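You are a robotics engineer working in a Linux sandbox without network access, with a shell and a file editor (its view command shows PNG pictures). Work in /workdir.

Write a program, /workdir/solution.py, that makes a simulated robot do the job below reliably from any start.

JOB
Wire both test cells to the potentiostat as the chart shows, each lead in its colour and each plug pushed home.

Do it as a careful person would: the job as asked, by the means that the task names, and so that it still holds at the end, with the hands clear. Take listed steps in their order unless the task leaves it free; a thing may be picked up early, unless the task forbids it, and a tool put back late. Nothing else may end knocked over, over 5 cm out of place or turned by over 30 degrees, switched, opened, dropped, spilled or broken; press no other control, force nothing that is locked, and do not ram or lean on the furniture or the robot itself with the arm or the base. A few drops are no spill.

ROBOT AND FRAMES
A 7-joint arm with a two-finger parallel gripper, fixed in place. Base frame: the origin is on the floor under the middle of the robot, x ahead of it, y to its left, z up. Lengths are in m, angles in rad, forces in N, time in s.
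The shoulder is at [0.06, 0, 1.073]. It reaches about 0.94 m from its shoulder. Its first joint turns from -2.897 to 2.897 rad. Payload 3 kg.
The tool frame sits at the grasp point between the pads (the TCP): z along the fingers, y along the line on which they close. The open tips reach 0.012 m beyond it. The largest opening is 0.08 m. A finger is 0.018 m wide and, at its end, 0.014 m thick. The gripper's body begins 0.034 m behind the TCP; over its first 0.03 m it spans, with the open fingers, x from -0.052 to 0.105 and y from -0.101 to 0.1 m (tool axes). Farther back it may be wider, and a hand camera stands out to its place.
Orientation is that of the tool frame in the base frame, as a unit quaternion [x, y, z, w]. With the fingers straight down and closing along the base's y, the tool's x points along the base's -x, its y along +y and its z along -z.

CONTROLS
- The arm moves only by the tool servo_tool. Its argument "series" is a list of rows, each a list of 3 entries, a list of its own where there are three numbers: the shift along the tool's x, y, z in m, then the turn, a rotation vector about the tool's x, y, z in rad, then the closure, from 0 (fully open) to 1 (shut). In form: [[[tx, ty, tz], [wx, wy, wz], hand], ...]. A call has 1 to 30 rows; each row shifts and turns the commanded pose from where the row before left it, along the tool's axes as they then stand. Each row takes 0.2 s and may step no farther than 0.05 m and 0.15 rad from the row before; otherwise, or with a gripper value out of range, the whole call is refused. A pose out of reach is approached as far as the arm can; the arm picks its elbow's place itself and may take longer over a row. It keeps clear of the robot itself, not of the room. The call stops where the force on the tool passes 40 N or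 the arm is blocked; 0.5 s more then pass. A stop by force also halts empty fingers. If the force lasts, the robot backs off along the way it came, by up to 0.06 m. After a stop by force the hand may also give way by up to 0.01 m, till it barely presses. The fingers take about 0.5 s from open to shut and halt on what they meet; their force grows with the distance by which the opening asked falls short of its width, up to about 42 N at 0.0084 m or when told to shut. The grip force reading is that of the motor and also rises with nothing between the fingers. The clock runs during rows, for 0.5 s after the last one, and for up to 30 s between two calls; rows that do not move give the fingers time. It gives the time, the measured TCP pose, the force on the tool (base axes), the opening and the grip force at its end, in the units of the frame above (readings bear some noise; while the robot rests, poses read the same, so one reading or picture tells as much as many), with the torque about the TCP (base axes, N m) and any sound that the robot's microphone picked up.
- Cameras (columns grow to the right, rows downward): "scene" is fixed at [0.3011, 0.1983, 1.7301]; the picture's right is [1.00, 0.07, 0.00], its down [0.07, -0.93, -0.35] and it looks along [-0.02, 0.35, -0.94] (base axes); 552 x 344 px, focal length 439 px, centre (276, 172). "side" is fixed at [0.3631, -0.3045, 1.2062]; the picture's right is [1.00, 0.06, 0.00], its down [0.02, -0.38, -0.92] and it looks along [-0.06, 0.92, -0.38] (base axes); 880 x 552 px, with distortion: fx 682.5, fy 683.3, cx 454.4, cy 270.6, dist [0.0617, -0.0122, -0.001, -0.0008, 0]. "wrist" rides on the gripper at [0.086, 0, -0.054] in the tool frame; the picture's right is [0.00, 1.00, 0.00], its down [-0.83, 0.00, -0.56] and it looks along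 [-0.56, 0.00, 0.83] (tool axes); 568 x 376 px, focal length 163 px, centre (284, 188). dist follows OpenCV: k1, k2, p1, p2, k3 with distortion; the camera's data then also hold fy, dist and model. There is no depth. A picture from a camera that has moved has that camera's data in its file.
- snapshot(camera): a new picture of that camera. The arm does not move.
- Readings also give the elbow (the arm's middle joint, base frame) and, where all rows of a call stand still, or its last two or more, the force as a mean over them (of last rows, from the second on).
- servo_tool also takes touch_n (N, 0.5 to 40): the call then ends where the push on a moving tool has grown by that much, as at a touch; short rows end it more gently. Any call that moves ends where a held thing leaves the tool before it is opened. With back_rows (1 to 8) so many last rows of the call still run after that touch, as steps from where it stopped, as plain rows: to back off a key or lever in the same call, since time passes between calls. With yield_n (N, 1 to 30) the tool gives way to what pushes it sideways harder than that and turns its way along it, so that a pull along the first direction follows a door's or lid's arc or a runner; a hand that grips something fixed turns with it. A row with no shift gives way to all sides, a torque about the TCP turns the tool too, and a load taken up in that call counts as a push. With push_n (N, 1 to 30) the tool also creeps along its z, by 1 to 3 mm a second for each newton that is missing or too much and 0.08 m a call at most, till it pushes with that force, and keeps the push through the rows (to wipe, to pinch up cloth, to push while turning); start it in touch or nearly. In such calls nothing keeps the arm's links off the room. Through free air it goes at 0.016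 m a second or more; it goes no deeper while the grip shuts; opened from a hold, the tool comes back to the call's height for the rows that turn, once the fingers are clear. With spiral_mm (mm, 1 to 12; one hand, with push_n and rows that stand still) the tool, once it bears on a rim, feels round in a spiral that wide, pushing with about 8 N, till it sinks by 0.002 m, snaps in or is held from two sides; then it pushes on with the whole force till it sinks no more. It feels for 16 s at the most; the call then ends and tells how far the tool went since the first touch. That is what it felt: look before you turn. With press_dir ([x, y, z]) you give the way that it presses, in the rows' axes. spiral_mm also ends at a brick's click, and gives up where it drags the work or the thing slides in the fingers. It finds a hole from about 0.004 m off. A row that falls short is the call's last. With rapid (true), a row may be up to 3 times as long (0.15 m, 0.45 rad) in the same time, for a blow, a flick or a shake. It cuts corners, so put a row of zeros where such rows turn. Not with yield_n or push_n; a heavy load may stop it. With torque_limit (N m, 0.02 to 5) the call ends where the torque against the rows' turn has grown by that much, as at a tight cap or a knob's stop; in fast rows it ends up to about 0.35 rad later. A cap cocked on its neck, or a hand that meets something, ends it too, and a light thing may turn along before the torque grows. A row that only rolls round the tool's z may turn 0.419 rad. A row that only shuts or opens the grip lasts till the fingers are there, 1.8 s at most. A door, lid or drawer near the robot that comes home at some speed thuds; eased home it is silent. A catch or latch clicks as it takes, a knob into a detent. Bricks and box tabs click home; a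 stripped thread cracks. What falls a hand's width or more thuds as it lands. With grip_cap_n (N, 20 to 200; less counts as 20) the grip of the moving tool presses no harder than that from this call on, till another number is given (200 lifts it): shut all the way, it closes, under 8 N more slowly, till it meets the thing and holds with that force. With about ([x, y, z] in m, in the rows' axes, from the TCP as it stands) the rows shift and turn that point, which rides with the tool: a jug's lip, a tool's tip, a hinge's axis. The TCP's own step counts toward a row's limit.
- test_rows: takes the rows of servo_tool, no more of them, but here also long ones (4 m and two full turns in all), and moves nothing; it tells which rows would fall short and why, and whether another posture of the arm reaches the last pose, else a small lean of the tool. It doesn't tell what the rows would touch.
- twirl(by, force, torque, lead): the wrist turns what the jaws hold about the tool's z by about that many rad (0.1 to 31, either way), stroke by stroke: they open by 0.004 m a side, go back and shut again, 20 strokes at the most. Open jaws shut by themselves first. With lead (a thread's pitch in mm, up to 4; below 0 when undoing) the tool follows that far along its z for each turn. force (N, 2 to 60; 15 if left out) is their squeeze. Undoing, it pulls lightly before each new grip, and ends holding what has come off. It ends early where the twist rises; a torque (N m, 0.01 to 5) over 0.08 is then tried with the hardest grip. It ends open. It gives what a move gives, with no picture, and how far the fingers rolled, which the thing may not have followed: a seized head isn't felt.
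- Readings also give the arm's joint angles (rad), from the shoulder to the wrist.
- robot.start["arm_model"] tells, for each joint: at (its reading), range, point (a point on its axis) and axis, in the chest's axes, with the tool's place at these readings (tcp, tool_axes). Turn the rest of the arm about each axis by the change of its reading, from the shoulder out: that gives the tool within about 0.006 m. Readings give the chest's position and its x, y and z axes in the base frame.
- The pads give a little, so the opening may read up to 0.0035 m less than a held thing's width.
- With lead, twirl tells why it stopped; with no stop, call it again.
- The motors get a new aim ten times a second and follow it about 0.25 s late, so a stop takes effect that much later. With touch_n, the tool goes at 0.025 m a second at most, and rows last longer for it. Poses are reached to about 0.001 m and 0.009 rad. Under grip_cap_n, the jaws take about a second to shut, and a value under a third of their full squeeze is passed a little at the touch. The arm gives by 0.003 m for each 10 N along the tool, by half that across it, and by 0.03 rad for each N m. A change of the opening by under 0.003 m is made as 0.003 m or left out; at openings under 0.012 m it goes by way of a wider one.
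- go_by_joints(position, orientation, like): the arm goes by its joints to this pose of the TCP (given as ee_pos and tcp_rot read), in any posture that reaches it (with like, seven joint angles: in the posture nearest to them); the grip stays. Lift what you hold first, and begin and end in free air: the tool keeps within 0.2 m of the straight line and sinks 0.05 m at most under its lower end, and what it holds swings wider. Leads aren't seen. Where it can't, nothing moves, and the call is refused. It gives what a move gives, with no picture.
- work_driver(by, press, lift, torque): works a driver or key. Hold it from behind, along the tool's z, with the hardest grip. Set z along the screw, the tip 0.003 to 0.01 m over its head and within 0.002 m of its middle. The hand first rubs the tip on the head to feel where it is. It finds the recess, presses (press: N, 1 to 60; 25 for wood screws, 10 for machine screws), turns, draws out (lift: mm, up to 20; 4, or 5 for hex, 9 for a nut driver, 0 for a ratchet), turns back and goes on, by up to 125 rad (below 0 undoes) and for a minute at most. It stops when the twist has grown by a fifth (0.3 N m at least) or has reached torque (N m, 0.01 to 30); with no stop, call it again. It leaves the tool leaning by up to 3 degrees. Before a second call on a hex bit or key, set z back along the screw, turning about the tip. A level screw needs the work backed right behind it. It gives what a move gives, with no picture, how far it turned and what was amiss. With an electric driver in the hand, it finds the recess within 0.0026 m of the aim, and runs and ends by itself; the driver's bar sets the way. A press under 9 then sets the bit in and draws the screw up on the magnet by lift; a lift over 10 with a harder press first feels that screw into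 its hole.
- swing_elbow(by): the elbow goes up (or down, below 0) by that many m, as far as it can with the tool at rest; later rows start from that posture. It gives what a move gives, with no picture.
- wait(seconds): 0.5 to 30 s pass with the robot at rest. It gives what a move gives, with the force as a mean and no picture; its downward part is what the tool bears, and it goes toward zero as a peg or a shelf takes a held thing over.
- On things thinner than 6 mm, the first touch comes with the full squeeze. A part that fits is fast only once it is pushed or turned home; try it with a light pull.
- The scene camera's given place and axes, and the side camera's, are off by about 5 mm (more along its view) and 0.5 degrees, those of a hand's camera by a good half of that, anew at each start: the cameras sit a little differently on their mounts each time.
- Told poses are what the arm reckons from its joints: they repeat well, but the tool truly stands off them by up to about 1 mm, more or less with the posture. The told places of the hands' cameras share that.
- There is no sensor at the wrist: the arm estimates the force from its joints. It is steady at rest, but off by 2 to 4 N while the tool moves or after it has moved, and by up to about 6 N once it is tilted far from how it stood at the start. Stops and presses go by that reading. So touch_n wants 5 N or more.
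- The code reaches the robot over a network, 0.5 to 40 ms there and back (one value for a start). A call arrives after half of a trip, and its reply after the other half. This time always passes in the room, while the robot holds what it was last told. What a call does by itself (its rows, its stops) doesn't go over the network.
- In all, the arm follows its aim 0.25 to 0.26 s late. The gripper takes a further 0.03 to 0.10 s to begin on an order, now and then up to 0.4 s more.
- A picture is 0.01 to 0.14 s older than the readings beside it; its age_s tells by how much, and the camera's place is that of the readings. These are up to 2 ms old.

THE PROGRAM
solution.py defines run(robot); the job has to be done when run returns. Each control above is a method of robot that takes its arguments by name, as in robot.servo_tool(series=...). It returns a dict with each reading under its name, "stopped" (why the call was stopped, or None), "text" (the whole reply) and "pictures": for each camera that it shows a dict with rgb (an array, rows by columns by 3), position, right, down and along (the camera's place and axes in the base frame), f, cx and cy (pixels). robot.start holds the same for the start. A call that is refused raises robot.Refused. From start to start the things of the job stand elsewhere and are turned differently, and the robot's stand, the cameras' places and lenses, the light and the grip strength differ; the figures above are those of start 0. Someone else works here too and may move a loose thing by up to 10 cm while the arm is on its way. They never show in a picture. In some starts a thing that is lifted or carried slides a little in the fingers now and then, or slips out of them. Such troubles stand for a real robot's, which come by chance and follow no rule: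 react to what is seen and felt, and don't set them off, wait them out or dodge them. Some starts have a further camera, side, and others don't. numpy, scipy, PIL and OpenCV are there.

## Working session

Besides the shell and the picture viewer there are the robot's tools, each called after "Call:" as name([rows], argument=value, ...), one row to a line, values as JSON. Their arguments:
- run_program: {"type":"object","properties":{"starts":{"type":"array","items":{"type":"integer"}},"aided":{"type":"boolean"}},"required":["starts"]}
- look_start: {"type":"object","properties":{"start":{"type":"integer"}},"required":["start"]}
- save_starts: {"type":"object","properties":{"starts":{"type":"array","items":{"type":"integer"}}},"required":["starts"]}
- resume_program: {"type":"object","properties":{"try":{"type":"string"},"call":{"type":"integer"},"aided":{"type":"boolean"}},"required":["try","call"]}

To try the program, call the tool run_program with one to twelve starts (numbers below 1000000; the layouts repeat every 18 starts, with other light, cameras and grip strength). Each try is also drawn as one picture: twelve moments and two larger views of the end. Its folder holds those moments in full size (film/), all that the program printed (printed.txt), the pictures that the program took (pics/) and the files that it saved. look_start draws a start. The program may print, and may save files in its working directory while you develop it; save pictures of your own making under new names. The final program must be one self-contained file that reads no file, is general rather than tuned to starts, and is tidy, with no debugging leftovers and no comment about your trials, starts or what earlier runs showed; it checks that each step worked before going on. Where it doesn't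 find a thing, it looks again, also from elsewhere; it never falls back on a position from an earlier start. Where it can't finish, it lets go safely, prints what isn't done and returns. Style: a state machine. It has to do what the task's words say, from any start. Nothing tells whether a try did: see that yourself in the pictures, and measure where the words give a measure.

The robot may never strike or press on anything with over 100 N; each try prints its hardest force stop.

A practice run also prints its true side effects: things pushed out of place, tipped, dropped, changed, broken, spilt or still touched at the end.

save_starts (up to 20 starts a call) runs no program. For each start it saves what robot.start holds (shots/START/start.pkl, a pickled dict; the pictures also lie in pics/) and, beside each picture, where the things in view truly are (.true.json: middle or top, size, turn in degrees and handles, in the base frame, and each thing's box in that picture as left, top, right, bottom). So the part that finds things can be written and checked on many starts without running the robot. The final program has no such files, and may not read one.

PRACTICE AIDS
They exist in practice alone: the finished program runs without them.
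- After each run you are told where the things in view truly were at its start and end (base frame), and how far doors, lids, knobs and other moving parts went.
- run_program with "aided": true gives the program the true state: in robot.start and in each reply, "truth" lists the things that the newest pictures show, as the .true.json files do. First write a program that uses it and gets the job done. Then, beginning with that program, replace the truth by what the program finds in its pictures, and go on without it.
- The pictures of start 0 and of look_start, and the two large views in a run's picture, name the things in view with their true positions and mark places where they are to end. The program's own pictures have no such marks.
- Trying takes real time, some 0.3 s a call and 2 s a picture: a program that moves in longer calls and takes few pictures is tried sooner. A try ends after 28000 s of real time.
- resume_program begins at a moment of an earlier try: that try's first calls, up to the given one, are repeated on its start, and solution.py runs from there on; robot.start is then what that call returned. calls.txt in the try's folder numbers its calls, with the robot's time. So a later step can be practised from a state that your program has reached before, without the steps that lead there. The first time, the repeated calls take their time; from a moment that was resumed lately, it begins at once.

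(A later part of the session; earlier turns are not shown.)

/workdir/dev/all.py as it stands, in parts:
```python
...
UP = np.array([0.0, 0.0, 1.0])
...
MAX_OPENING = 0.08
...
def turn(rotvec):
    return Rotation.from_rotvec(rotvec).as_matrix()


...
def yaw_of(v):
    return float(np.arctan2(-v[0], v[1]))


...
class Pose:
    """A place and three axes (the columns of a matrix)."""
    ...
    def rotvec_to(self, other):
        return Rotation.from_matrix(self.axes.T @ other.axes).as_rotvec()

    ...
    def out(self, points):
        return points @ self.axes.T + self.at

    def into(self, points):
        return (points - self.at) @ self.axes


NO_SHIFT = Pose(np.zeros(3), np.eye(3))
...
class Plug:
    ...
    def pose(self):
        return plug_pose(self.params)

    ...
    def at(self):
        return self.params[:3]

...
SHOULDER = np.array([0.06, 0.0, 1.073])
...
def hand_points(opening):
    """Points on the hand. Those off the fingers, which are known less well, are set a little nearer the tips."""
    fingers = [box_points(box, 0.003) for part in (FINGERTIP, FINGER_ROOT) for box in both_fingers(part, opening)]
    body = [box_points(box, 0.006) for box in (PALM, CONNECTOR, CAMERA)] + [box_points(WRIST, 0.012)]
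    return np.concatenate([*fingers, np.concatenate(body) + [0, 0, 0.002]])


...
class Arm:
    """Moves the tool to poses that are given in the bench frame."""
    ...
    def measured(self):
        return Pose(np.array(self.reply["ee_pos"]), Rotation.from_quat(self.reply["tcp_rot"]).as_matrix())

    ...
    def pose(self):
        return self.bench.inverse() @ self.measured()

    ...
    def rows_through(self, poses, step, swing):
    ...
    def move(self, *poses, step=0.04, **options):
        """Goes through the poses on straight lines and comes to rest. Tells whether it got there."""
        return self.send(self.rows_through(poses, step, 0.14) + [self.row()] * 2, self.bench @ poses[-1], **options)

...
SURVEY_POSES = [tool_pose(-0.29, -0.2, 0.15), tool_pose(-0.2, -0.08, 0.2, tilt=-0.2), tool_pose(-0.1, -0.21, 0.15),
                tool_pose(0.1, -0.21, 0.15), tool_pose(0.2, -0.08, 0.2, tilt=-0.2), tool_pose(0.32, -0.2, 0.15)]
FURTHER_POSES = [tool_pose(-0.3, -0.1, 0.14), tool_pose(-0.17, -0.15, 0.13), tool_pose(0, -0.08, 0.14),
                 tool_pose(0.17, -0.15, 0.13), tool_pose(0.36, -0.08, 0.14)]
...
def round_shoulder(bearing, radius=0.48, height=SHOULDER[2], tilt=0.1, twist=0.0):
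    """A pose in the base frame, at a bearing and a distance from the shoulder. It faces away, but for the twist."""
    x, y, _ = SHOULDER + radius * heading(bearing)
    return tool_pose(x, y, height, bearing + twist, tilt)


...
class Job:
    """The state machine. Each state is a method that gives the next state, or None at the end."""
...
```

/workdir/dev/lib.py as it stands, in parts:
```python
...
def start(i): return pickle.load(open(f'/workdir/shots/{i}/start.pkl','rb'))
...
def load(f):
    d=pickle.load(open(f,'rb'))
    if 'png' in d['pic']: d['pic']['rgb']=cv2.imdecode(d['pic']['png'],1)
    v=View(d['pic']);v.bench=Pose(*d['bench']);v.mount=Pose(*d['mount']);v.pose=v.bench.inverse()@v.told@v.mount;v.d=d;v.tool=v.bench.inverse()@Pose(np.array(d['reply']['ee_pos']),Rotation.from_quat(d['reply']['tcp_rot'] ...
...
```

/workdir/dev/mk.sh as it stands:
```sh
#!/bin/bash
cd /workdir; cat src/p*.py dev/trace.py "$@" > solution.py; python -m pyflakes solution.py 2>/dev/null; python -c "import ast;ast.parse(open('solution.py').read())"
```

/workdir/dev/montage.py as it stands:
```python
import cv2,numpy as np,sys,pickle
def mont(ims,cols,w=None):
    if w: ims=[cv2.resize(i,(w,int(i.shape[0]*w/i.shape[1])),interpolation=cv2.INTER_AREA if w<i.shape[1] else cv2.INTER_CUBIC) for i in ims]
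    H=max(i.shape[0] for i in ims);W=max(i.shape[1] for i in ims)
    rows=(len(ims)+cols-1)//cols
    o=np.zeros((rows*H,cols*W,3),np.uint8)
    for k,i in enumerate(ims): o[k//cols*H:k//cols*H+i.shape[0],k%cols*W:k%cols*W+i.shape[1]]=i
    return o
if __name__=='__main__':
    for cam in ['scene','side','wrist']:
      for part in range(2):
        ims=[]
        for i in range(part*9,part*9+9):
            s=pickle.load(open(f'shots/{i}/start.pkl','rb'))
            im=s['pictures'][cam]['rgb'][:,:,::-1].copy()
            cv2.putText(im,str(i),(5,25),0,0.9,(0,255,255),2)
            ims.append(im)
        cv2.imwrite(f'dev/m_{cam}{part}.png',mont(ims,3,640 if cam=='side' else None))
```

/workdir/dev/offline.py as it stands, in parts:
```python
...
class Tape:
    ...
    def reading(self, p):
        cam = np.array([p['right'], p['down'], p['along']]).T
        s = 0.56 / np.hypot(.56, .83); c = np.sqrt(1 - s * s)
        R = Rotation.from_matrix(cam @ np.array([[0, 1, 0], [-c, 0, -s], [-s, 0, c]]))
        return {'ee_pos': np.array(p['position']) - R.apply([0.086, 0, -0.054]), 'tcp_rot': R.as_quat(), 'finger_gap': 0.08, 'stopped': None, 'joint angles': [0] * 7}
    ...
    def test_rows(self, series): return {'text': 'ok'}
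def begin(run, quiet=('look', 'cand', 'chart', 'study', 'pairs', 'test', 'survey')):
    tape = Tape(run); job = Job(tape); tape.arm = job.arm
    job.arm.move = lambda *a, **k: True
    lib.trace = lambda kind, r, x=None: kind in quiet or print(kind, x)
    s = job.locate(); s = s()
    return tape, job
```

View /workdir/dev/a.png

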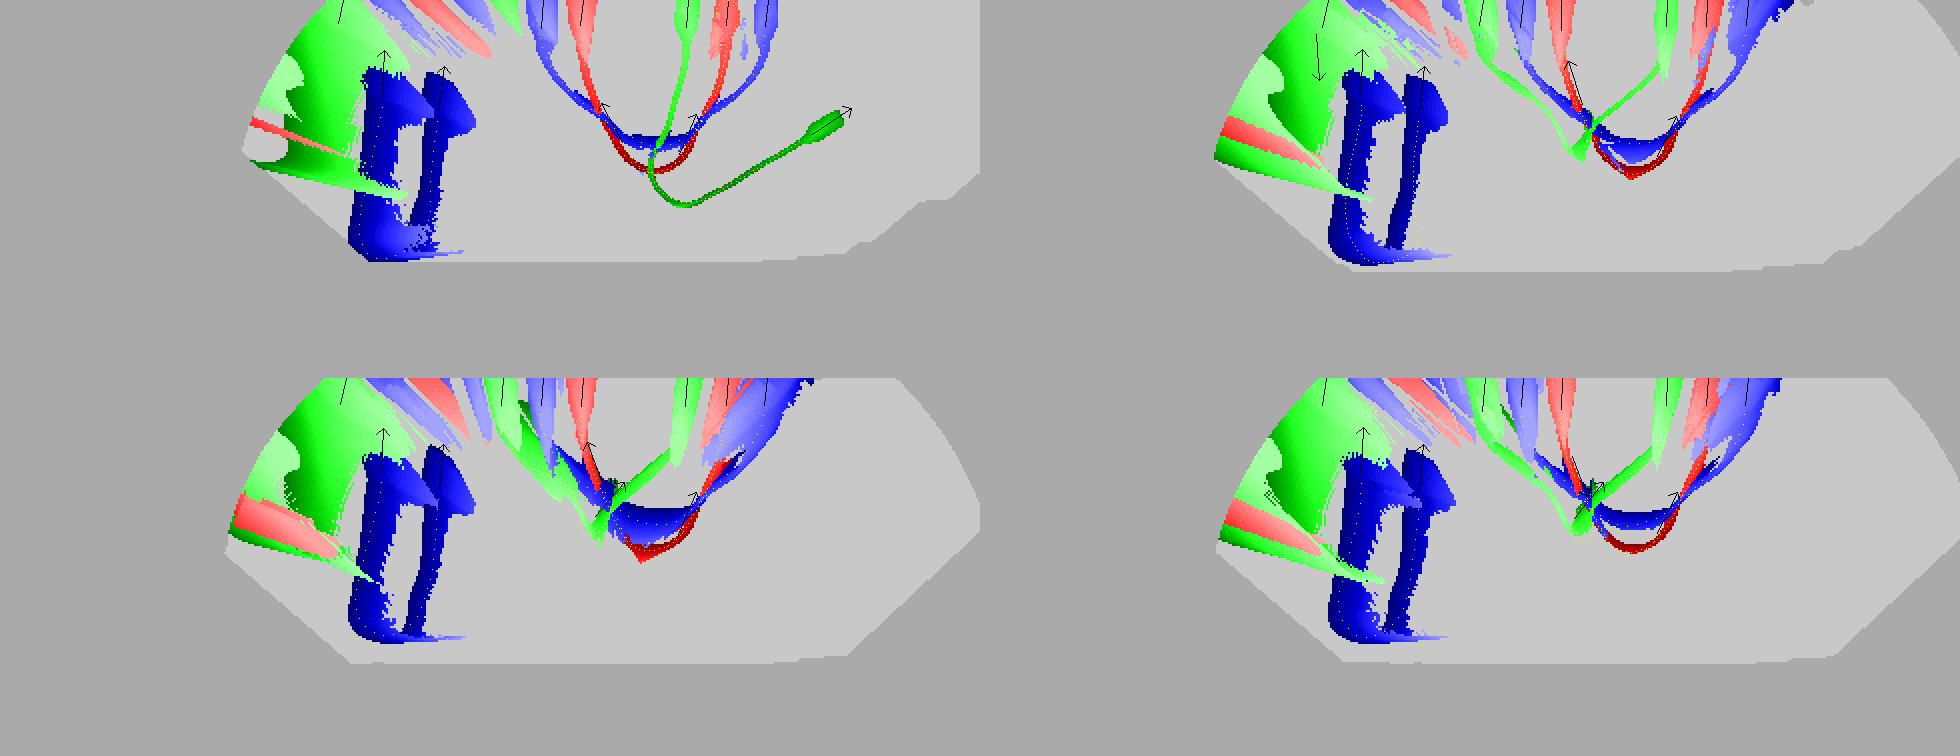

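View /workdir/runs/052_start54071/film.png

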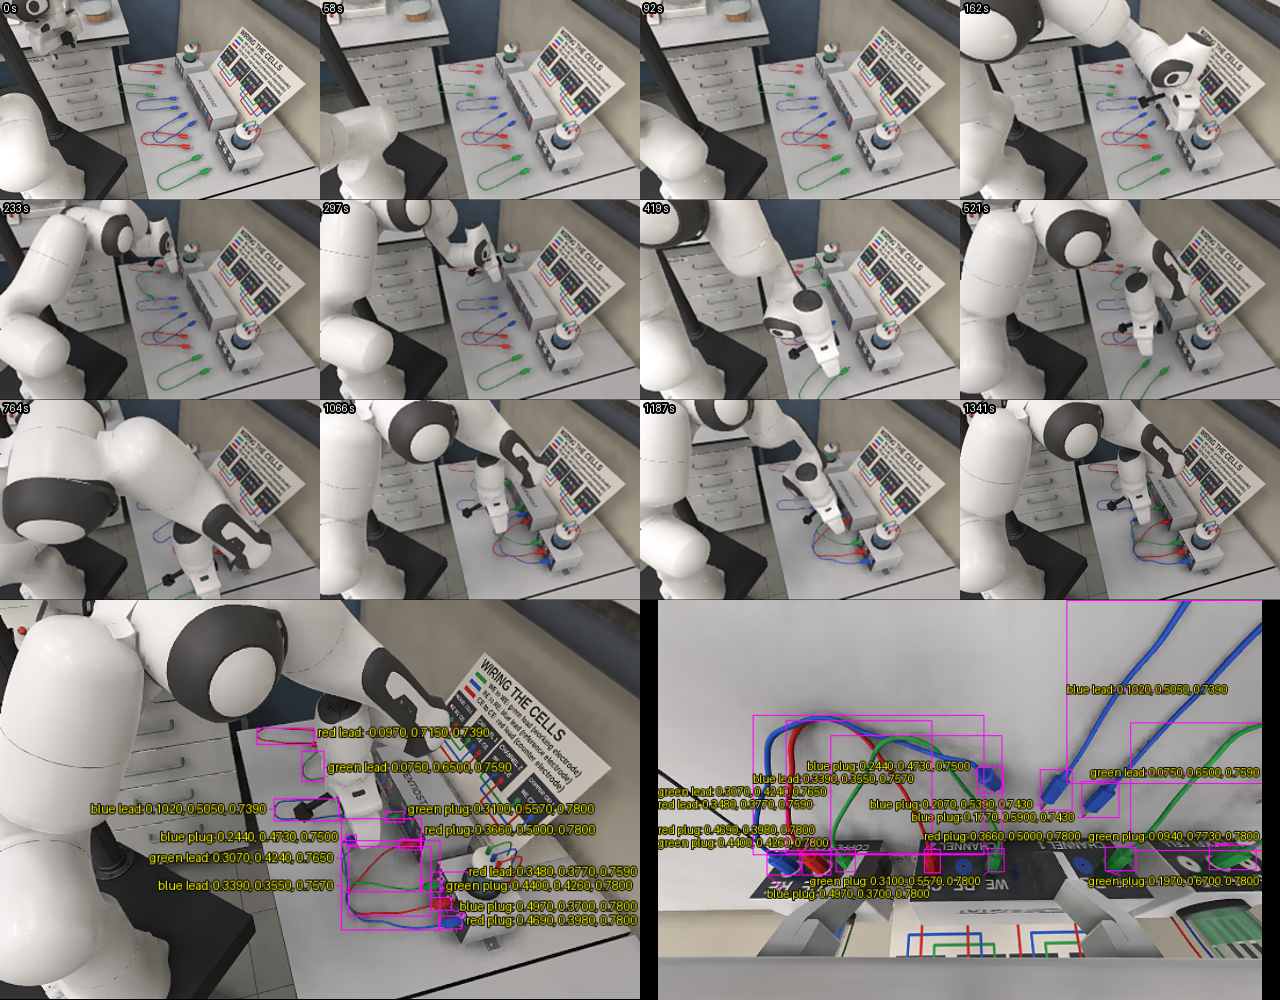

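```bash
cd /workdir/dev; cat > t31.py <<'E'
from offline import *
tape, job = begin('052_start54071', quiet=('look','cand','chart','study','pairs','test','survey','calib','sockets'))
B=job.arm.bench
print(B.at, yaw_of(B.axes[:,1]))
T={int(c[0]):c for c in tape.calls}
k=1
line=''
for n in sorted(T):
    c=T[n]
    if c[3]=='snapshot':
        p=json.load(open(tape.files[k][:-3]+'json'));k+=1
        r=tape.reading(p); at=B.into(r['ee_pos'])
        line+=f' {n}:({at[0]:.2f},{at[1]:.2f},{at[2]:.2f})'
    elif c[3] in('go_by_joints',): line+=f' [{n} JOINTS]'
    elif c[3]=='test_rows': line+='T'
    if len(line)>220: print(c[1],line); line=''
    if n>680: break
print(line)
E
python t31.py; sed -n 1,60p ../runs/052_start54071/calls.txt | tr '\n' ';'
```

```text
[0.2888 0.5934 0.7348] -0.7853524397445164
162.2 TTT 18:(-0.01,-0.16,0.27) 20:(-0.17,-0.08,0.13) 22:(-0.17,-0.07,0.14) 24:(-0.10,-0.07,0.14) 26:(-0.00,-0.06,0.14) 28:(-0.00,-0.06,0.13) 30:(0.10,-0.07,0.14) 32:(0.17,-0.07,0.14) 34:(0.17,-0.08,0.13) 36:(0.32,-0.20,0.15) 38:(0.20,-0.08,0.20)
260.6  40:(0.10,-0.21,0.15) 42:(-0.10,-0.21,0.15) 44:(-0.20,-0.08,0.20) 46:(-0.29,-0.20,0.15) [60 JOINTS] 62:(-0.14,-0.14,0.11) 64:(-0.23,-0.14,0.11)T 67:(-0.19,-0.17,0.07) 72:(-0.23,-0.07,0.09) 81:(-0.29,-0.20,0.15) 83:(-0.20,-0.08,0.20)
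331.4  85:(-0.10,-0.21,0.15) 87:(0.10,-0.21,0.15) 89:(0.20,-0.08,0.20) 91:(0.32,-0.20,0.15) 93:(-0.07,-0.16,0.11) 95:(-0.16,-0.16,0.11)T 98:(-0.12,-0.19,0.07) 103:(-0.16,-0.06,0.09) 111:(-0.29,-0.20,0.15) 113:(-0.20,-0.08,0.20)
381.5  115:(-0.10,-0.21,0.15) 117:(0.10,-0.21,0.15) 119:(0.20,-0.08,0.20) 121:(0.32,-0.20,0.15) [123 JOINTS] 125:(0.20,-0.07,0.11) 127:(0.29,-0.07,0.11)T 130:(0.25,-0.10,0.07) 138:(0.32,-0.20,0.15) 140:(0.20,-0.08,0.20) 142:(0.10,-0.21,0.15)
427.1  144:(-0.10,-0.21,0.15) 146:(-0.20,-0.08,0.20) 148:(-0.29,-0.20,0.15) [150 JOINTS] 152:(0.21,-0.11,0.11) 154:(0.30,-0.11,0.11)T 157:(0.25,-0.15,0.07) 165:(0.32,-0.20,0.15) 167:(0.20,-0.08,0.20) 169:(0.10,-0.21,0.15) 171:(-0.10,-0.21,0.15)
470.1  173:(-0.20,-0.08,0.20) 175:(-0.29,-0.20,0.15) 177:(0.21,-0.11,0.11) 179:(0.30,-0.11,0.11)T 182:(0.25,-0.15,0.07) 190:(0.32,-0.20,0.15) 192:(0.20,-0.08,0.20) 194:(0.10,-0.21,0.15) 196:(-0.10,-0.21,0.15) 198:(-0.20,-0.08,0.20)
507.0  200:(-0.29,-0.20,0.15) 202:(0.21,-0.12,0.11) 204:(0.30,-0.12,0.11)T 207:(0.26,-0.15,0.07) 216:(0.19,-0.18,0.15) 218:(0.19,-0.18,0.15) 220:(0.18,-0.18,0.15) 222:(0.16,-0.19,0.15) 224:(0.15,-0.19,0.15) 226:(0.13,-0.19,0.14)
556.7  229:(0.14,-0.11,0.12) 231:(0.23,-0.09,0.11)T 234:(0.19,-0.11,0.07) 240:(0.22,-0.07,0.09) 248:(0.27,-0.03,0.12) 250:(0.28,-0.08,0.13) 252:(0.28,-0.08,0.13) 254:(0.26,-0.09,0.13) 256:(0.23,-0.12,0.13) 258:(0.22,-0.12,0.13)
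600.7  260:(0.17,-0.13,0.13) 262:(0.15,-0.14,0.13) 264:(0.15,-0.14,0.13) 266:(0.12,-0.14,0.13) 268:(0.10,-0.14,0.13) 270:(0.10,-0.13,0.12) 272:(0.13,-0.10,0.12)T 275:(0.15,-0.12,0.07) 281:(0.16,-0.07,0.09) 289:(0.16,-0.04,0.11)
632.5  291:(0.23,-0.12,0.12) 293:(0.23,-0.12,0.12) 295:(0.22,-0.12,0.12) 297:(0.20,-0.14,0.13) 299:(0.19,-0.14,0.13) 301:(0.15,-0.15,0.13) 303:(0.13,-0.15,0.13) 305:(0.12,-0.15,0.13) 307:(0.10,-0.15,0.13) 309:(0.09,-0.15,0.13) 311:(0.21,-0.12,0.11)
661.9  313:(0.30,-0.12,0.11)T 316:(0.26,-0.15,0.07) 325:(0.15,-0.16,0.15) 327:(0.21,-0.17,0.15) 329:(0.21,-0.17,0.15) 331:(0.20,-0.17,0.14) 333:(0.19,-0.18,0.14) 335:(0.18,-0.17,0.14) 337:(0.16,-0.18,0.14) 339:(0.13,-0.18,0.14)
718.1  341:(0.13,-0.17,0.14) 343:(0.11,-0.18,0.14) 345:(0.10,-0.18,0.14) 347:(0.22,-0.10,0.12) 349:(0.28,-0.08,0.11)T 352:(0.33,-0.14,0.07) 362:(0.19,-0.13,0.14) 364:(0.22,-0.15,0.14) 366:(0.22,-0.15,0.14) 368:(0.21,-0.15,0.14)
745.9  370:(0.19,-0.16,0.14) 372:(0.18,-0.16,0.14) 374:(0.16,-0.16,0.14) 376:(0.14,-0.16,0.14) 378:(0.13,-0.16,0.14) 380:(0.11,-0.16,0.13) 382:(0.10,-0.16,0.13) 384:(0.27,-0.09,0.11) 386:(0.31,-0.08,0.11)TT 390:(0.35,-0.14,0.08)
775.9  400:(0.17,-0.15,0.15) 402:(0.22,-0.17,0.15) 404:(0.22,-0.17,0.15) 406:(0.21,-0.17,0.14) 408:(0.19,-0.17,0.14) 410:(0.18,-0.17,0.14) 412:(0.16,-0.18,0.14) 414:(0.14,-0.17,0.14) 416:(0.13,-0.17,0.14) 418:(0.11,-0.18,0.14) 420:(0.10,-0.17,0.13)
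815.9  422:(0.11,-0.14,0.13) 424:(0.10,-0.13,0.12)T 427:(0.13,-0.16,0.07) 435:(0.27,-0.15,0.13) 437:(0.28,-0.15,0.13) 439:(0.28,-0.15,0.13) 441:(0.27,-0.15,0.13) 443:(0.22,-0.17,0.13) 445:(0.21,-0.17,0.13) 447:(0.17,-0.17,0.13)
875.0  449:(0.15,-0.17,0.13) 451:(0.14,-0.17,0.13) 453:(0.12,-0.18,0.13) 455:(0.10,-0.17,0.13) 457:(0.14,-0.11,0.11) 459:(0.10,-0.11,0.11)T 462:(0.11,-0.19,0.07) 468:(0.26,-0.07,0.09) 478:(0.20,-0.10,0.14) 480:(0.23,-0.13,0.14)
892.9  482:(0.23,-0.13,0.14) 484:(0.22,-0.13,0.14) 486:(0.20,-0.14,0.14) 488:(0.19,-0.14,0.13) 490:(0.15,-0.15,0.13) 492:(0.13,-0.15,0.13) 494:(0.12,-0.15,0.13) 496:(0.10,-0.16,0.13) 498:(0.09,-0.16,0.13) 500:(0.12,-0.11,0.11) 502:(0.11,-0.11,0.11)
936.3 T 505:(0.06,-0.13,0.07) 511:(0.12,-0.06,0.09) 520:(0.13,-0.04,0.11) 522:(0.23,-0.13,0.13) 524:(0.23,-0.13,0.13) 526:(0.22,-0.13,0.13) 528:(0.20,-0.14,0.13) 530:(0.19,-0.14,0.13) 532:(0.17,-0.15,0.13) 534:(0.14,-0.15,0.13)
998.1  536:(0.13,-0.15,0.13) 538:(0.11,-0.15,0.13) 540:(0.09,-0.15,0.13) 542:(0.22,-0.12,0.11) 544:(0.31,-0.12,0.11)T 547:(0.27,-0.16,0.07) 552:(0.19,-0.07,0.09) 561:(0.17,-0.09,0.13) 563:(0.22,-0.13,0.14) 565:(0.22,-0.13,0.14)
1013.7  567:(0.22,-0.13,0.13) 569:(0.20,-0.15,0.14) 571:(0.19,-0.15,0.13) 573:(0.16,-0.15,0.13) 575:(0.14,-0.15,0.13) 577:(0.13,-0.15,0.13) 579:(0.11,-0.16,0.13) 581:(0.09,-0.15,0.13) 583:(0.32,-0.10,0.11) 585:(0.39,-0.10,0.11)T
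1065.0 TT 590:(0.35,-0.14,0.07) 595:(0.08,-0.07,0.09) 605:(0.12,-0.05,0.09) 607:(0.24,-0.14,0.12) 609:(0.24,-0.14,0.12) 611:(0.22,-0.14,0.12) 613:(0.20,-0.15,0.13) 615:(0.19,-0.15,0.12) 617:(0.16,-0.16,0.13) 619:(0.13,-0.16,0.13)
1088.6  621:(0.12,-0.16,0.13) 623:(0.11,-0.16,0.13) 625:(0.09,-0.16,0.12) 627:(0.08,-0.16,0.12) 629:(0.07,-0.15,0.12)TTTT 635:(0.11,-0.14,0.12) 637:(0.19,-0.17,0.13) 639:(0.19,-0.17,0.13) 641:(0.19,-0.16,0.13) 643:(0.18,-0.17,0.13)
1104.2  645:(0.17,-0.17,0.13) 647:(0.14,-0.17,0.13) 649:(0.12,-0.17,0.13) 651:(0.11,-0.17,0.13) 653:(0.09,-0.18,0.13) 655:(0.08,-0.17,0.13) 657:(0.08,-0.16,0.12) 659:(0.08,-0.15,0.12)TTTTTTTTTTTT 673:(0.12,-0.14,0.12) 675:(0.20,-0.17,0.13)
 677:(0.20,-0.16,0.13) 679:(0.20,-0.16,0.13) 681:(0.19,-0.17,0.13)
1 0.1 s test_rows;2 0.1 s test_rows;3 0.1 s test_rows;4 10.7 s servo_tool;5 19.9 s servo_tool;6 29.0 s servo_tool;7 38.1 s servo_tool;8 43.2 s servo_tool;9 58.2 s servo_tool;10 71.9 s servo_tool;11 78.7 s servo_tool;12 85.5 s servo_tool;13 92.4 s servo_tool;14 99.2 s servo_tool;15 112.9 s servo_tool;16 134.9 s servo_tool;17 137.1 s servo_tool;18 137.1 s snapshot;19 139.3 s servo_tool;20 139.3 s snapshot;21 141.3 s servo_tool;22 141.3 s snapshot;23 144.0 s servo_tool;24 144.1 s snapshot;25 146.2 s servo_tool;26 146.2 s snapshot;27 148.4 s servo_tool;28 148.4 s snapshot;29 150.4 s servo_tool;30 150.4 s snapshot;31 153.2 s servo_tool;32 153.2 s snapshot;33 155.2 s servo_tool;34 155.2 s snapshot;35 160.1 s servo_tool;36 160.1 s snapshot;37 162.2 s servo_tool;38 162.2 s snapshot;39 164.2 s servo_tool;40 164.3 s snapshot;41 166.5 s servo_tool;42 166.5 s snapshot;43 168.6 s servo_tool;44 168.6 s snapshot;45 170.5 s servo_tool;46 170.5 s snapshot;47 175.4 s servo_tool;48 177.7 s servo_tool;49 181.0 s servo_tool;50 182.3 s servo_tool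;51 185.0 s servo_tool;52 187.4 s servo_tool;53 190.7 s servo_tool;54 192.0 s servo_tool;55 194.4 s servo_tool;56 196.8 s servo_tool;57 200.1 s servo_tool;58 201.4 s servo_tool;59 205.9 s servo_tool;60 208.2 s go_by_joints;
```

```bash
cd /workdir; sed -n 200,232p runs/052_start54071/calls.txt | tr '\n' ';'; cat dev/probe.py | head -40
cat > dev/probe2.py <<'E'

def run(robot):
    job=Job.__new__(Job)
    arm=Arm.__new__(Arm)
    arm.robot=robot; arm.reply=robot.start; arm.mount=NO_SHIFT; arm.opening=MAX_OPENING; arm.sounds=set()
    arm.bench=Pose(np.array([0.2888,0.5934,0.7348]),turn(-0.78535*UP))
    arm.aim=arm.measured()
    print(robot.start['text'])
    print(arm.pose.at)
    for p in SURVEY_POSES[::-1]:
        print('TEST',p.at,robot.test_rows(series=arm.rows_through([p],1.0,2.0))['text'])
    for p in SURVEY_POSES[::-1][:3]:
        print('MOVE',p.at,arm.move(p),arm.pose.at)
        print(arm.reply['text'])
E
dev/mk.sh dev/probe2.py
```

```text
200 471.9 s snapshot;201 480.8 s servo_tool;202 480.8 s snapshot;203 482.4 s servo_tool;204 482.4 s snapshot;205 483.7 s test_rows;206 485.6 s servo_tool;207 485.6 s snapshot;208 486.8 s servo_tool;209 490.9 s servo_tool;210 491.9 s servo_tool;211 493.9 s servo_tool;212 494.9 s servo_tool;213 499.6 s servo_tool;214 501.5 s servo_tool;215 502.6 s servo_tool;216 502.6 s snapshot;217 503.5 s servo_tool;218 503.5 s snapshot;219 504.4 s servo_tool;220 504.4 s snapshot;221 505.2 s servo_tool;222 505.2 s snapshot;223 506.1 s servo_tool;224 506.1 s snapshot;225 507.0 s servo_tool;226 507.0 s snapshot;227 515.9 s servo_tool;228 517.0 s servo_tool;229 517.0 s snapshot;230 518.7 s servo_tool;231 518.7 s snapshot;232 519.6 s test_rows;
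def _stop(self):
    print('studied at', self.arm.reply['time_s'], self.arm.reply['joint angles'])
Job.survey = _stop
```

Call:
resume_program(try="052_start54071", call=214)

```text
start 54071: the program ran to its end; ended at 504 s after 9 calls; force stops 0; side effects: none; picture: runs/053_start54071/film.png
truly, at the start (base frame, m): green lead middle [-0.047, 0.545, 0.739]; green plug middle [0.045, 0.609, 0.743], turned -71.0 degrees; green plug middle [0.064, 0.552, 0.743], turned -71.0 degrees; blue lead middle [0.101, 0.502, 0.739]; blue plug middle [0.173, 0.588, 0.743], turned -56.0 degrees; blue plug middle [0.207, 0.539, 0.743], turned -56.0 degrees; red lead middle [-0.097, 0.715, 0.739]; red plug middle [-0.006, 0.781, 0.743], turned -70.0 degrees; red plug middle [0.015, 0.724, 0.743], turned -70.0 degrees; green lead middle [0.358, 0.246, 0.739]; green plug middle [0.396, 0.352, 0.743], turned -36.0 degrees; green plug middle [0.445, 0.317, 0.743], turned -36.0 degrees; blue lead middle [0.24, 0.407, 0.739]; blue plug middle [0.257, 0.517, 0.743], turned -27.0 degrees; blue plug middle [0.312, 0.493, 0.743], turned -24.0 degrees; red lead middle [0.227, 0.353, 0.74]
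truly, at the end (base frame, m): green lead middle [0.075, 0.65, 0.759]; green plug middle [0.094, 0.773, 0.78], turned -45.0 degrees; green plug middle [0.197, 0.67, 0.78], turned -45.0 degrees; blue lead middle [0.102, 0.505, 0.739]; blue plug middle [0.177, 0.59, 0.743], turned -54.0 degrees; blue plug middle [0.207, 0.539, 0.743], turned -56.0 degrees; red lead middle [-0.097, 0.715, 0.739]; green lead middle [0.382, 0.208, 0.739]; green plug middle [0.37, 0.31, 0.743], turned -16.0 degrees; green plug middle [0.44, 0.314, 0.743], turned -21.0 degrees; blue lead middle [0.24, 0.407, 0.739]; blue plug middle [0.257, 0.517, 0.743], turned -27.0 degrees; blue plug middle [0.312, 0.493, 0.743], turned -24.0 degrees; red lead middle [0.227, 0.353, 0.74]; red plug middle [0.313, 0.415, 0.743], turned -71.0 degrees; red plug middle [0.341, 0.375, 0.743], turned -68.0 degrees
 pose)
TEST [-0.1  -0.21  0.15] would fall short: row 1 (row 1: joint 5, 6 at its end (1 is at the shoulder); short by 0.207 m and 0.157 rad; another posture of the arm reaches the last pose)
TEST [-0.2  -0.08  0.2 ] would fall short: row 1 (row 1: joint 5, 6 at its end (1 is at the shoulder); short by 0.326 m and 0.349 rad; another posture of the arm reaches the last pose)
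TEST [-0.29 -0.2   0.15] would fall short: row 1 (row 1: joint 5, 6 at its end (1 is at the shoulder); short by 0.383 m and 0.157 rad; another posture of the arm reaches the last pose)
MOVE [ 0.32 -0.2   0.15] False [ 0.1942 -0.1807  0.1467]
time_s: 502.7
ee_pos: [0.2983, 0.3283, 0.8815]
tcp_rot: [-0.382, 0.923, 0.02, 0.048]
ft_force: [0.4, -0.1, 0.0]
wrist_torque: [-0.02, 0.07, 0.15]
finger_gap: 0.0795
grasp_force: 0.1
joint angles: [0.625, 0.321, 0.403, 2.194, 2.869, -0.567, -2.702]
elbow: [0.1798, 0.1261, 1.3489]
out of reach, approached as far as the arm can: row 3 (row 3: joint 5, 6 at its end (1 is at the shoulder); short by 0.023 m and 0.035 rad)
joints allow a turn about the tool's z of: [4.712, -1.047]
chest position: [0.0001, 0.0003, 1.0731]
chest axes: [[1.0, -0.0001, 0.0], [0.0001, 1.0, -0.0001], [0.0, 0.0001, 1.0]]
MOVE [ 0.2  -0.08  0.2 ] False [ 0.1947 -0.1796  0.1469]
time_s: 503.4
ee_pos: [0.2995, 0.3287, 0.8817]
tcp_rot: [-0.383, 0.922, 0.019, 0.047]
ft_force: [0.3, 0.5, -1.2]
wrist_torque: [-0.08, 0.05, 0.25]
finger_gap: 0.0795
grasp_force: 0.0
joint angles: [0.623, 0.325, 0.401, 2.189, 2.868, -0.571, -2.702]
elbow: [0.1809, 0.1269, 1.348]
out of reach, approached as far as the arm can: row 1 (row 1: joint 5, 6 at its end (1 is at the shoulder); short by 0.037 m and 0.105 rad)
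joints allow a turn about the tool's z of: [4.712, -1.047]
chest position: [0.0001, 0.0003, 1.0731]
chest axes: [[1.0, 0.0, 0.0], [0.0, 1.0, 0.0], [0.0, 0.0, 1.0]]
MOVE [ 0.1  -0.21  0.15] False [ 0.1841 -0.1836  0.1459]
time_s: 504.1
ee_pos: [0.2892, 0.3334, 0.8807]
tcp_rot: [-0.382, 0.923, 0.023, 0.042]
ft_force: [0.7, 0.1, -0.9]
wrist_torque: [-0.11, 0.21, 0.14]
finger_gap: 0.0795
grasp_force: 0.1
joint angles: [0.632, 0.325, 0.417, 2.194, 2.876, -0.569, -2.688]
elbow: [0.1791, 0.1289, 1.3491]
out of reach, approached as far as the arm can: row 1 (row 1: joint 5, 6 at its end (1 is at the shoulder); short by 0.022 m and 0.035 rad)
joints allow a turn about the tool's z of: [4.712, -1.047]
chest position: [0.0001, 0.0003, 1.0731]
chest axes: [[1.0, 0.0, 0.0], [0.0, 1.0, 0.0], [0.0, 0.0, 1.0]]
```

```bash
cd /workdir; cp dev/final_050.py solution.py; cat runs/053_start54071/printed.txt | head -30; cat runs/053_start54071/calls.txt | tail -12; python - <<'E'
import pickle
d=pickle.load(open('/workdir/shots/0/start.pkl','rb'))
print(d['arm_model'])
print(d.keys())
E
```

```text
time_s: 501.5
ee_pos: [0.2506, 0.395, 0.8828]
tcp_rot: [-0.38, 0.922, 0.028, 0.07]
ft_force: [0.1, 1.0, -0.4]
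wrist_torque: [-0.15, 0.15, 0.17]
finger_gap: 0.0795
grasp_force: 0.1
joint angles: [0.942, 0.363, 0.278, 2.101, 2.845, -0.572, -2.487]
elbow: [0.1509, 0.1641, 1.3398]
out of reach, approached as far as the arm can: row 5 (row 5: joint 5, 6 at its end (1 is at the shoulder); short by 0.026 m and 0.017 rad)
joints allow a turn about the tool's z of: [4.538, -1.222]
chest position: [0.0001, 0.0003, 1.0731]
chest axes: [[1.0, 0.0001, 0.0], [-0.0001, 1.0, 0.0], [0.0, 0.0, 1.0]]
[ 0.1133 -0.1673  0.148 ]
TEST [ 0.32 -0.2   0.15] would fall short: row 1 (row 1: joint 5, 6 at its end (1 is at the shoulder); short by 0.125 m and 0.087 rad; another posture of the arm reaches the last pose)
TEST [ 0.2  -0.08  0.2 ] would fall short: row 1 (row 1: joint 5, 6 at its end (1 is at the shoulder); short by 0.131 m and 0.349 rad; another posture of the arm reaches the last pose)
TEST [ 0.1  -0.21  0.15] would fall short: row 1 (row 1: joint 5, 6 at its end (1 is at the shoulder); short by 0.04 m and 0.14 rad; another posture of the arm reaches the last pose)
TEST [-0.1  -0.21  0.15] would fall short: row 1 (row 1: joint 5, 6 at its end (1 is at the shoulder); short by 0.207 m and 0.157 rad; another posture of the arm reaches the last pose)
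TEST [-0.2  -0.08  0.2 ] would fall short: row 1 (row 1: joint 5, 6 at its end (1 is at the shoulder); short by 0.326 m and 0.349 rad; another posture of the arm reaches the last pose)
TEST [-0.29 -0.2   0.15] would fall short: row 1 (row 1: joint 5, 6 at its end (1 is at the shoulder); short by 0.383 m and 0.157 rad; another posture of the arm reaches the last pose)
MOVE [ 0.32 -0.2   0.15] False [ 0.1942 -0.1807  0.1467]
time_s: 502.7
ee_pos: [0.2983, 0.3283, 0.8815]
tcp_rot: [-0.382, 0.923, 0.02, 0.048]
ft_force: [0.4, -0.1, 0.0]
wrist_torque: [-0.02, 0.07, 0.15]
finger_gap: 0.0795
grasp_force: 0.1
joint angles: [0.625, 0.321, 0.403, 2.194, 2.869, -0.567, -2.702]
elbow: [0.1798, 0.1261, 1.3489]
212 494.9 s servo_tool
213 499.6 s servo_tool
214 501.5 s servo_tool
215 501.5 s test_rows
216 501.5 s test_rows
217 501.5 s test_rows
218 501.5 s test_rows
219 501.5 s test_rows
220 501.6 s test_rows
221 502.7 s servo_tool
222 503.4 s servo_tool
223 504.1 s servo_tool
{'at': [1.26135, -0.52482, 0.29391, 2.68519, 0.17855, 0.96831, 1.41633], 'range': [[-2.86234, 2.86234], [-1.72788, 1.72788], [-2.86234, 2.86234], [0.10472, 3.03687], [-2.86234, 2.86234], [-0.57596, 3.12414], [-3.64774, 2.07694]], 'point': [[0.06, 0.0, 0.0], [0.06, 0.0, 0.0], [0.0118, -0.1508, 0.2735], [0.0098, -0.0785, 0.313], [0.0511, 0.2821, 0.1629], [0.0511, 0.2821, 0.1629], [0.0646, 0.3693, 0.056]], 'axis': [[0.0, 0.0, 1.0], [-0.9525, 0.3045, 0.0], [-0.1526, -0.4773, 0.8654], [-0.988, 0.0527, -0.1451], [0.1265, 0.815, -0.5654], [-0.988, 0.1543, 0.0014], [-0.0011, 0.0018, -1.0]], 'slides': [False, False, False, False, False, False, False], 'tcp': [0.0645, 0.3694, -0.044], 'tool_axes': [[-1.0, 0.0005, 0.0011], [0.0005, 1.0, 0.0018], [-0.0011, 0.0018, -1.0]]}
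dict_keys(['stopped', 'text', 'time_s', 'ee_pos', 'tcp_rot', 'ft_force', 'wrist_torque', 'finger_gap', 'grasp_force', 'joint angles', 'elbow', 'chest position', 'chest axes', 'pictures', 'arm_model'])
```

```bash
cd /workdir/dev; cat > t32.py <<'E'
from lib import *
import collections
rows=[]
for d in sorted(glob.glob('/workdir/runs/*/looks')):
    run=d.split('/')[-2]
    if int(run[:3])<30: continue
    J=[];S=None
    for f in sorted(glob.glob(d+'/*.pkl')):
        x=pickle.load(open(f,'rb'));J.append(x['reply']['joint angles']);B=Pose(*x['bench'])
    if len(J)<50: continue
    J=np.array(J)[12:]
    print(run, 'sh',B.into(SHOULDER)[:2].round(2),'j3',np.abs(J[:,2]).max(),'j5',J[:,4].min(),J[:,4].max(),'j6',J[:,5].min(),J[:,5].max(),'j7',J[:,6].min(),J[:,6].max())
E
python t32.py | tail -70
```

```text
032_start404 sh [ 0.32 -0.56] j3 2.042 j5 -0.726 1.08 j6 -0.134 1.536 j7 -0.962 1.874
032_start408 sh [ 0.27 -0.57] j3 0.944 j5 -0.85 0.583 j6 -0.223 1.182 j7 -0.929 1.817
032_start409 sh [ 0.26 -0.58] j3 0.754 j5 -0.44 0.628 j6 -0.232 1.204 j7 -1.052 1.864
034_start404 sh [ 0.32 -0.57] j3 0.808 j5 -0.949 0.339 j6 -0.166 1.272 j7 -0.85 1.951
034_start408 sh [ 0.27 -0.57] j3 0.824 j5 -0.543 0.555 j6 -0.129 1.183 j7 -1.052 1.881
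034_start409 sh [ 0.26 -0.58] j3 0.744 j5 -0.726 0.637 j6 -0.042 1.201 j7 -1.112 2.072
034_start422 sh [ 0.32 -0.56] j3 0.887 j5 -0.6 0.272 j6 -0.161 1.25 j7 -0.321 2.009
034_start423 sh [ 0.22 -0.58] j3 0.681 j5 -0.731 0.791 j6 -0.079 1.155 j7 -1.403 2.033
034_start424 sh [ 0.26 -0.58] j3 0.935 j5 -0.864 0.291 j6 -0.19 1.23 j7 -2.428 1.899
034_start425 sh [ 0.21 -0.58] j3 0.834 j5 -1.25 0.456 j6 -0.133 1.136 j7 -1.183 1.866
034_start426 sh [ 0.26 -0.57] j3 0.906 j5 -0.74 0.784 j6 -0.117 1.185 j7 -0.97 1.963
034_start427 sh [ 0.26 -0.58] j3 0.766 j5 -0.648 0.808 j6 -0.15 1.21 j7 -1.265 1.979
034_start428 sh [ 0.27 -0.57] j3 0.679 j5 -0.948 1.157 j6 -0.195 1.182 j7 -1.639 1.765
034_start429 sh [ 0.21 -0.63] j3 0.602 j5 -0.323 0.52 j6 -0.096 1.229 j7 -1.079 1.782
034_start430 sh [ 0.21 -0.58] j3 0.827 j5 -0.646 0.3 j6 -0.246 1.134 j7 -1.21 1.826
035_start431 sh [ 0.26 -0.58] j3 0.693 j5 -0.539 1.119 j6 -0.209 1.21 j7 -1.436 1.991
035_start432 sh [ 0.16 -0.68] j3 0.689 j5 -0.538 0.981 j6 -0.084 1.297 j7 -1.304 1.787
035_start433 sh [-0.04 -0.68] j3 0.679 j5 -0.517 0.367 j6 -0.063 1.178 j7 -1.408 1.367
035_start434 sh [ 0.16 -0.68] j3 0.609 j5 -0.796 0.11 j6 -0.054 1.295 j7 -0.393 1.742
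035_start435 sh [ 0.22 -0.57] j3 0.899 j5 -0.641 0.482 j6 -0.204 1.141 j7 -0.878 1.936
035_start436 sh [ 0.21 -0.63] j3 0.667 j5 -0.559 0.202 j6 -0.115 1.237 j7 -0.428 1.915
035_start437 sh [ 0.16 -0.63] j3 0.801 j5 -1.025 0.471 j6 -0.024 1.211 j7 -0.864 1.464
035_start438 sh [ 0.32 -0.56] j3 2.035 j5 -0.466 1.089 j6 -0.222 1.525 j7 -1.503 1.84
035_start439 sh [ 0.32 -0.61] j3 0.621 j5 -0.654 0.407 j6 -0.119 1.377 j7 -0.408 1.929
035_start440 sh [ 0.32 -0.56] j3 0.815 j5 -1.066 0.201 j6 -0.157 1.276 j7 -0.155 2.073
035_start441 sh [ 0.22 -0.58] j3 0.726 j5 -0.71 0.719 j6 -0.157 1.147 j7 -1.911 2.03
035_start442 sh [ 0.26 -0.58] j3 0.855 j5 -0.74 0.29 j6 -0.112 1.23 j7 -0.737 1.96
```

```bash
cd /workdir/dev; cat > t33.py <<'E'
from lib import *
M=start(0)['arm_model']
AT=np.array(M['at']);P=np.array(M['point'])+[0,0,1.073];A=np.array(M['axis']);A/=np.linalg.norm(A,axis=1)[:,None]
T0=Pose(np.array(M['tcp'])+[0,0,1.073],Rotation.from_matrix(np.array(M['tool_axes']).T).as_matrix());RG=np.array(M['range'])
def fk(q):
    T=T0
    for i in range(6,-1,-1):
        R=turn(A[i]*(q[i]-AT[i]));T=Pose(P[i]-R@P[i],R)@T
    return T
def ik(pose,q0,w=1e-3):
    f=lambda q:np.r_[fk(q).at-pose.at,0.3*fk(q).rotvec_to(pose),w*(q-q0)]
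    r=least_squares(f,np.clip(q0,RG[:,0]+1e-3,RG[:,1]-1e-3),bounds=RG.T);return r.x,np.linalg.norm(r.fun[:6])
if __name__=='__main__':
    q=np.array([0.942, 0.363, 0.278, 2.101, 2.845, -0.572, -2.487]);print(fk(q).at)
    for r,h,t in [(0.48,1.073,0.1),(0.48,1.073,0.6),(0.5,1.073,0.8),(0.5,1.0,0.6),(0.55,1.073,0.8),(0.5,1.073,1.0),(0.55,1.1,1.0),(0.5,1.15,1.0)]:
        p=round_shoulder(-0.6,r,h,t)
        a,ea=ik(p,q);b,eb=ik(p,np.array([0.97,0.3,0,2.1,0,0.8,0]))
        way=[fk(a+(b-a)*s) for s in np.linspace(0,1,21)]
        pts=np.concatenate([w.out(hand_points(0.08)[::20]) for w in way])
        F=Pose(np.r_[SHOULDER[:2],0],turn(-0.6*UP));L=F.into(pts)
        print(r,h,t,'flip',a.round(2),round(ea,3),'up',b.round(2),round(eb,3),'dev',round(max(np.linalg.norm(w.at-p.at) for w in way),3),L.min(0).round(2),L.max(0).round(2))
E
python t33.py
```

```text
[0.251  0.395  0.8828]
0.48 1.073 0.1 flip [-0.24  0.13  1.31  2.13  2.86 -0.58 -2.87] 0.112 up [ 0.97 -0.25  0.    2.37  0.    0.92  0.  ] 0.0 dev 0.135 [-0.12  0.33  1.  ] [0.16 0.63 1.23]
0.48 1.073 0.6 flip [ 1.88 -0.13 -0.81  2.14  2.86 -0.51 -2.86] 0.0 up [ 0.97 -0.4   0.    2.72  0.    0.22  0.  ] 0.0 dev 0.124 [-0.1   0.35  1.04] [0.19 0.55 1.24]
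0.5 1.073 0.8 flip [ 1.2  -0.14 -0.16  2.24  2.86 -0.26 -2.83] 0.0 up [ 0.97 -0.31  0.    2.76  0.   -0.11  0.  ] 0.0 dev 0.11 [-0.1   0.36  1.02] [0.2  0.54 1.21]
0.5 1.0 0.6 flip [ 0.16  0.08  0.88  2.17  2.86 -0.33 -2.85] 0.0 up [ 0.97 -0.16  0.    2.72 -0.   -0.02  0.  ] 0.0 dev 0.113 [-0.1   0.36  0.97] [0.2  0.55 1.15]
0.55 1.073 0.8 flip [-0.37  0.04  1.41  2.06  2.86 -0.28 -2.85] 0.0 up [ 0.97 -0.16  0.    2.61 -0.   -0.11  0.  ] 0.0 dev 0.109 [-0.1   0.41  1.02] [0.2  0.59 1.2 ]
0.5 1.073 1.0 flip [ 0.69 -0.25  0.34  2.4   2.86  0.02 -2.77] 0.0 up [ 0.97 -0.22  0.    2.83  0.   -0.47 -0.  ] 0.0 dev 0.123 [-0.1   0.33  1.  ] [0.21 0.53 1.18]
0.55 1.1 1.0 flip [ 0.67 -0.12  0.35  2.19  2.86 -0.07 -2.8 ] 0.0 up [ 0.97 -0.15  0.    2.66  0.   -0.36 -0.  ] 0.0 dev 0.117 [-0.1   0.4   1.03] [0.21 0.58 1.21]
0.5 1.15 1.0 flip [ 1.04 -0.3   0.04  2.27  2.7  -0.2  -2.64] 0.0 up [ 0.97 -0.43  0.    2.76  0.   -0.2   0.  ] 0.0 dev 0.1 [-0.1   0.37  1.08] [0.19 0.53 1.27]
```

```bash
cd /workdir/dev; cat > t34.py <<'E'
from lib import *
Q=np.array([p.at for p in SURVEY_POSES+FURTHER_POSES])
for d in sorted(glob.glob('/workdir/runs/*/looks')):
    run=d.split('/')[-2]
    if int(run[:3])<30: continue
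    D=[]
    fs=sorted(glob.glob(d+'/*.pkl'))
    if len(fs)<50: continue
    for f in fs[12:]:
        x=pickle.load(open(f,'rb'));B=Pose(*x['bench']);at=B.into(np.array(x['reply']['ee_pos']))
        if at[2]>0.122: D.append((np.linalg.norm(Q-at,axis=1).min(),*at))
    print(run,np.round(max(D),3),sum(x[0]>0.01 for x in D),len(D))
E
python t34.py
cat > t35.py <<'E'
from t33 import *
for q in (np.array([0.942, 0.363, 0.278, 2.101, 2.845, -0.572, -2.487]),np.array([0.942, 0.363, -0.278, 2.101, -2.845, -0.572, 2.0]),np.array([0.942, 0.363, -0.278, 2.101, -2.845, -0.572, -3.4])):
  for tt in (0.8,0.9):
    p=round_shoulder(-0.6,0.5,tilt=tt);e=round_shoulder(-0.6)
    a,ea=ik(p,q);b,eb=ik(e,np.array([0.97,0.3,0,2.1,0,0.8,0]))
    way=[fk(a+(b-a)*s) for s in np.linspace(0,1,21)]
    pts=np.concatenate([w.out(hand_points(0.08)[::20]) for w in way])
    F=Pose(np.r_[SHOULDER[:2],0],turn(-0.6*UP));L=F.into(pts)
    print('flip',a.round(2),round(ea,3),'up',b.round(2),round(eb,3),'dev',round(max(np.linalg.norm(w.at-p.at) for w in way),3),L.min(0).round(2),L.max(0).round(2))
E
python t35.py
```

```text
032_start404 [ 0.002  0.319 -0.201  0.15 ] 0 99
032_start408 [ 0.002 -0.291 -0.199  0.149] 0 153
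032_start409 [ 0.001  0.199 -0.08   0.2  ] 0 133
034_start404 [ 0.002  0.319 -0.202  0.15 ] 0 103
034_start408 [ 0.001 -0.289 -0.201  0.151] 0 75
034_start409 [ 0.002 -0.291 -0.2    0.151] 0 99
034_start422 [ 0.002  0.32  -0.201  0.149] 0 87
034_start423 [ 0.002  0.32  -0.201  0.149] 0 105
034_start424 [ 0.002 -0.199 -0.079  0.199] 0 141
034_start425 [ 0.001  0.199 -0.08   0.201] 0 131
034_start426 [ 0.001 -0.2   -0.08   0.201] 0 75
034_start427 [ 0.002 -0.289 -0.201  0.15 ] 0 120
034_start428 [ 0.001 -0.2   -0.081  0.201] 0 152
034_start429 [ 0.002 -0.29  -0.202  0.149] 0 87
034_start430 [ 0.001  0.099 -0.211  0.149] 0 99
035_start431 [ 0.001 -0.2   -0.081  0.2  ] 0 99
035_start432 [ 0.001  0.319 -0.201  0.151] 0 81
035_start433 [ 0.001  0.321 -0.2    0.151] 0 93
035_start434 [ 0.002  0.36  -0.082  0.141] 0 184
035_start435 [ 0.001  0.319 -0.201  0.151] 0 81
035_start436 [ 0.002 -0.199 -0.079  0.199] 0 93
035_start437 [ 0.002  0.32  -0.2    0.152] 0 93
035_start438 [ 0.002  0.319 -0.201  0.149] 0 99
035_start439 [ 0.002  0.319 -0.199  0.151] 0 81
035_start440 [ 0.002 -0.289 -0.201  0.151] 0 99
035_start441 [ 0.002 -0.199 -0.079  0.201] 0 99
035_start442 [ 0.002  0.32  -0.2    0.151] 0 111
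flip [ 1.2  -0.14 -0.16  2.24  2.86 -0.26 -2.83] 0.0 up [ 0.97 -0.25  0.    2.37  0.    0.92  0.  ] 0.0 dev 0.124 [-0.12  0.36  1.03] [0.15 0.61 1.27]
flip [ 0.87 -0.2   0.2   2.33  2.72 -0.12 -2.64] 0.0 up [ 0.97 -0.25  0.    2.37  0.    0.92  0.  ] 0.0 dev 0.106 [-0.12  0.36  1.02] [0.13 0.6  1.26]
flip [ 0.21 -0.2   0.52  2.35 -2.15 -0.3   2.08] 0.0 up [ 0.97 -0.25  0.    2.37  0.    0.92  0.  ] 0.0 dev 0.115 [-0.11  0.36  1.03] [0.14 0.6  1.25]
flip [ 1.29 -0.24 -0.49  2.42 -2.26 -0.07  2.08] 0.0 up [ 0.97 -0.25  0.    2.37  0.    0.92  0.  ] 0.0 dev 0.094 [-0.11  0.36  1.02] [0.14 0.59 1.24]
flip [ 0.74 -0.14  0.16  2.24 -2.86 -0.26 -3.45] 0.0 up [ 0.97 -0.25  0.    2.37  0.    0.92  0.  ] 0.0 dev 0.124 [-0.15  0.36  1.03] [0.13 0.62 1.29]
flip [ 1.03 -0.19 -0.13  2.32 -2.86 -0.12 -3.48] 0.0 up [ 0.97 -0.25  0.    2.37  0.    0.92  0.  ] 0.0 dev 0.108 [-0.14  0.36  1.02] [0.13 0.61 1.28]
```

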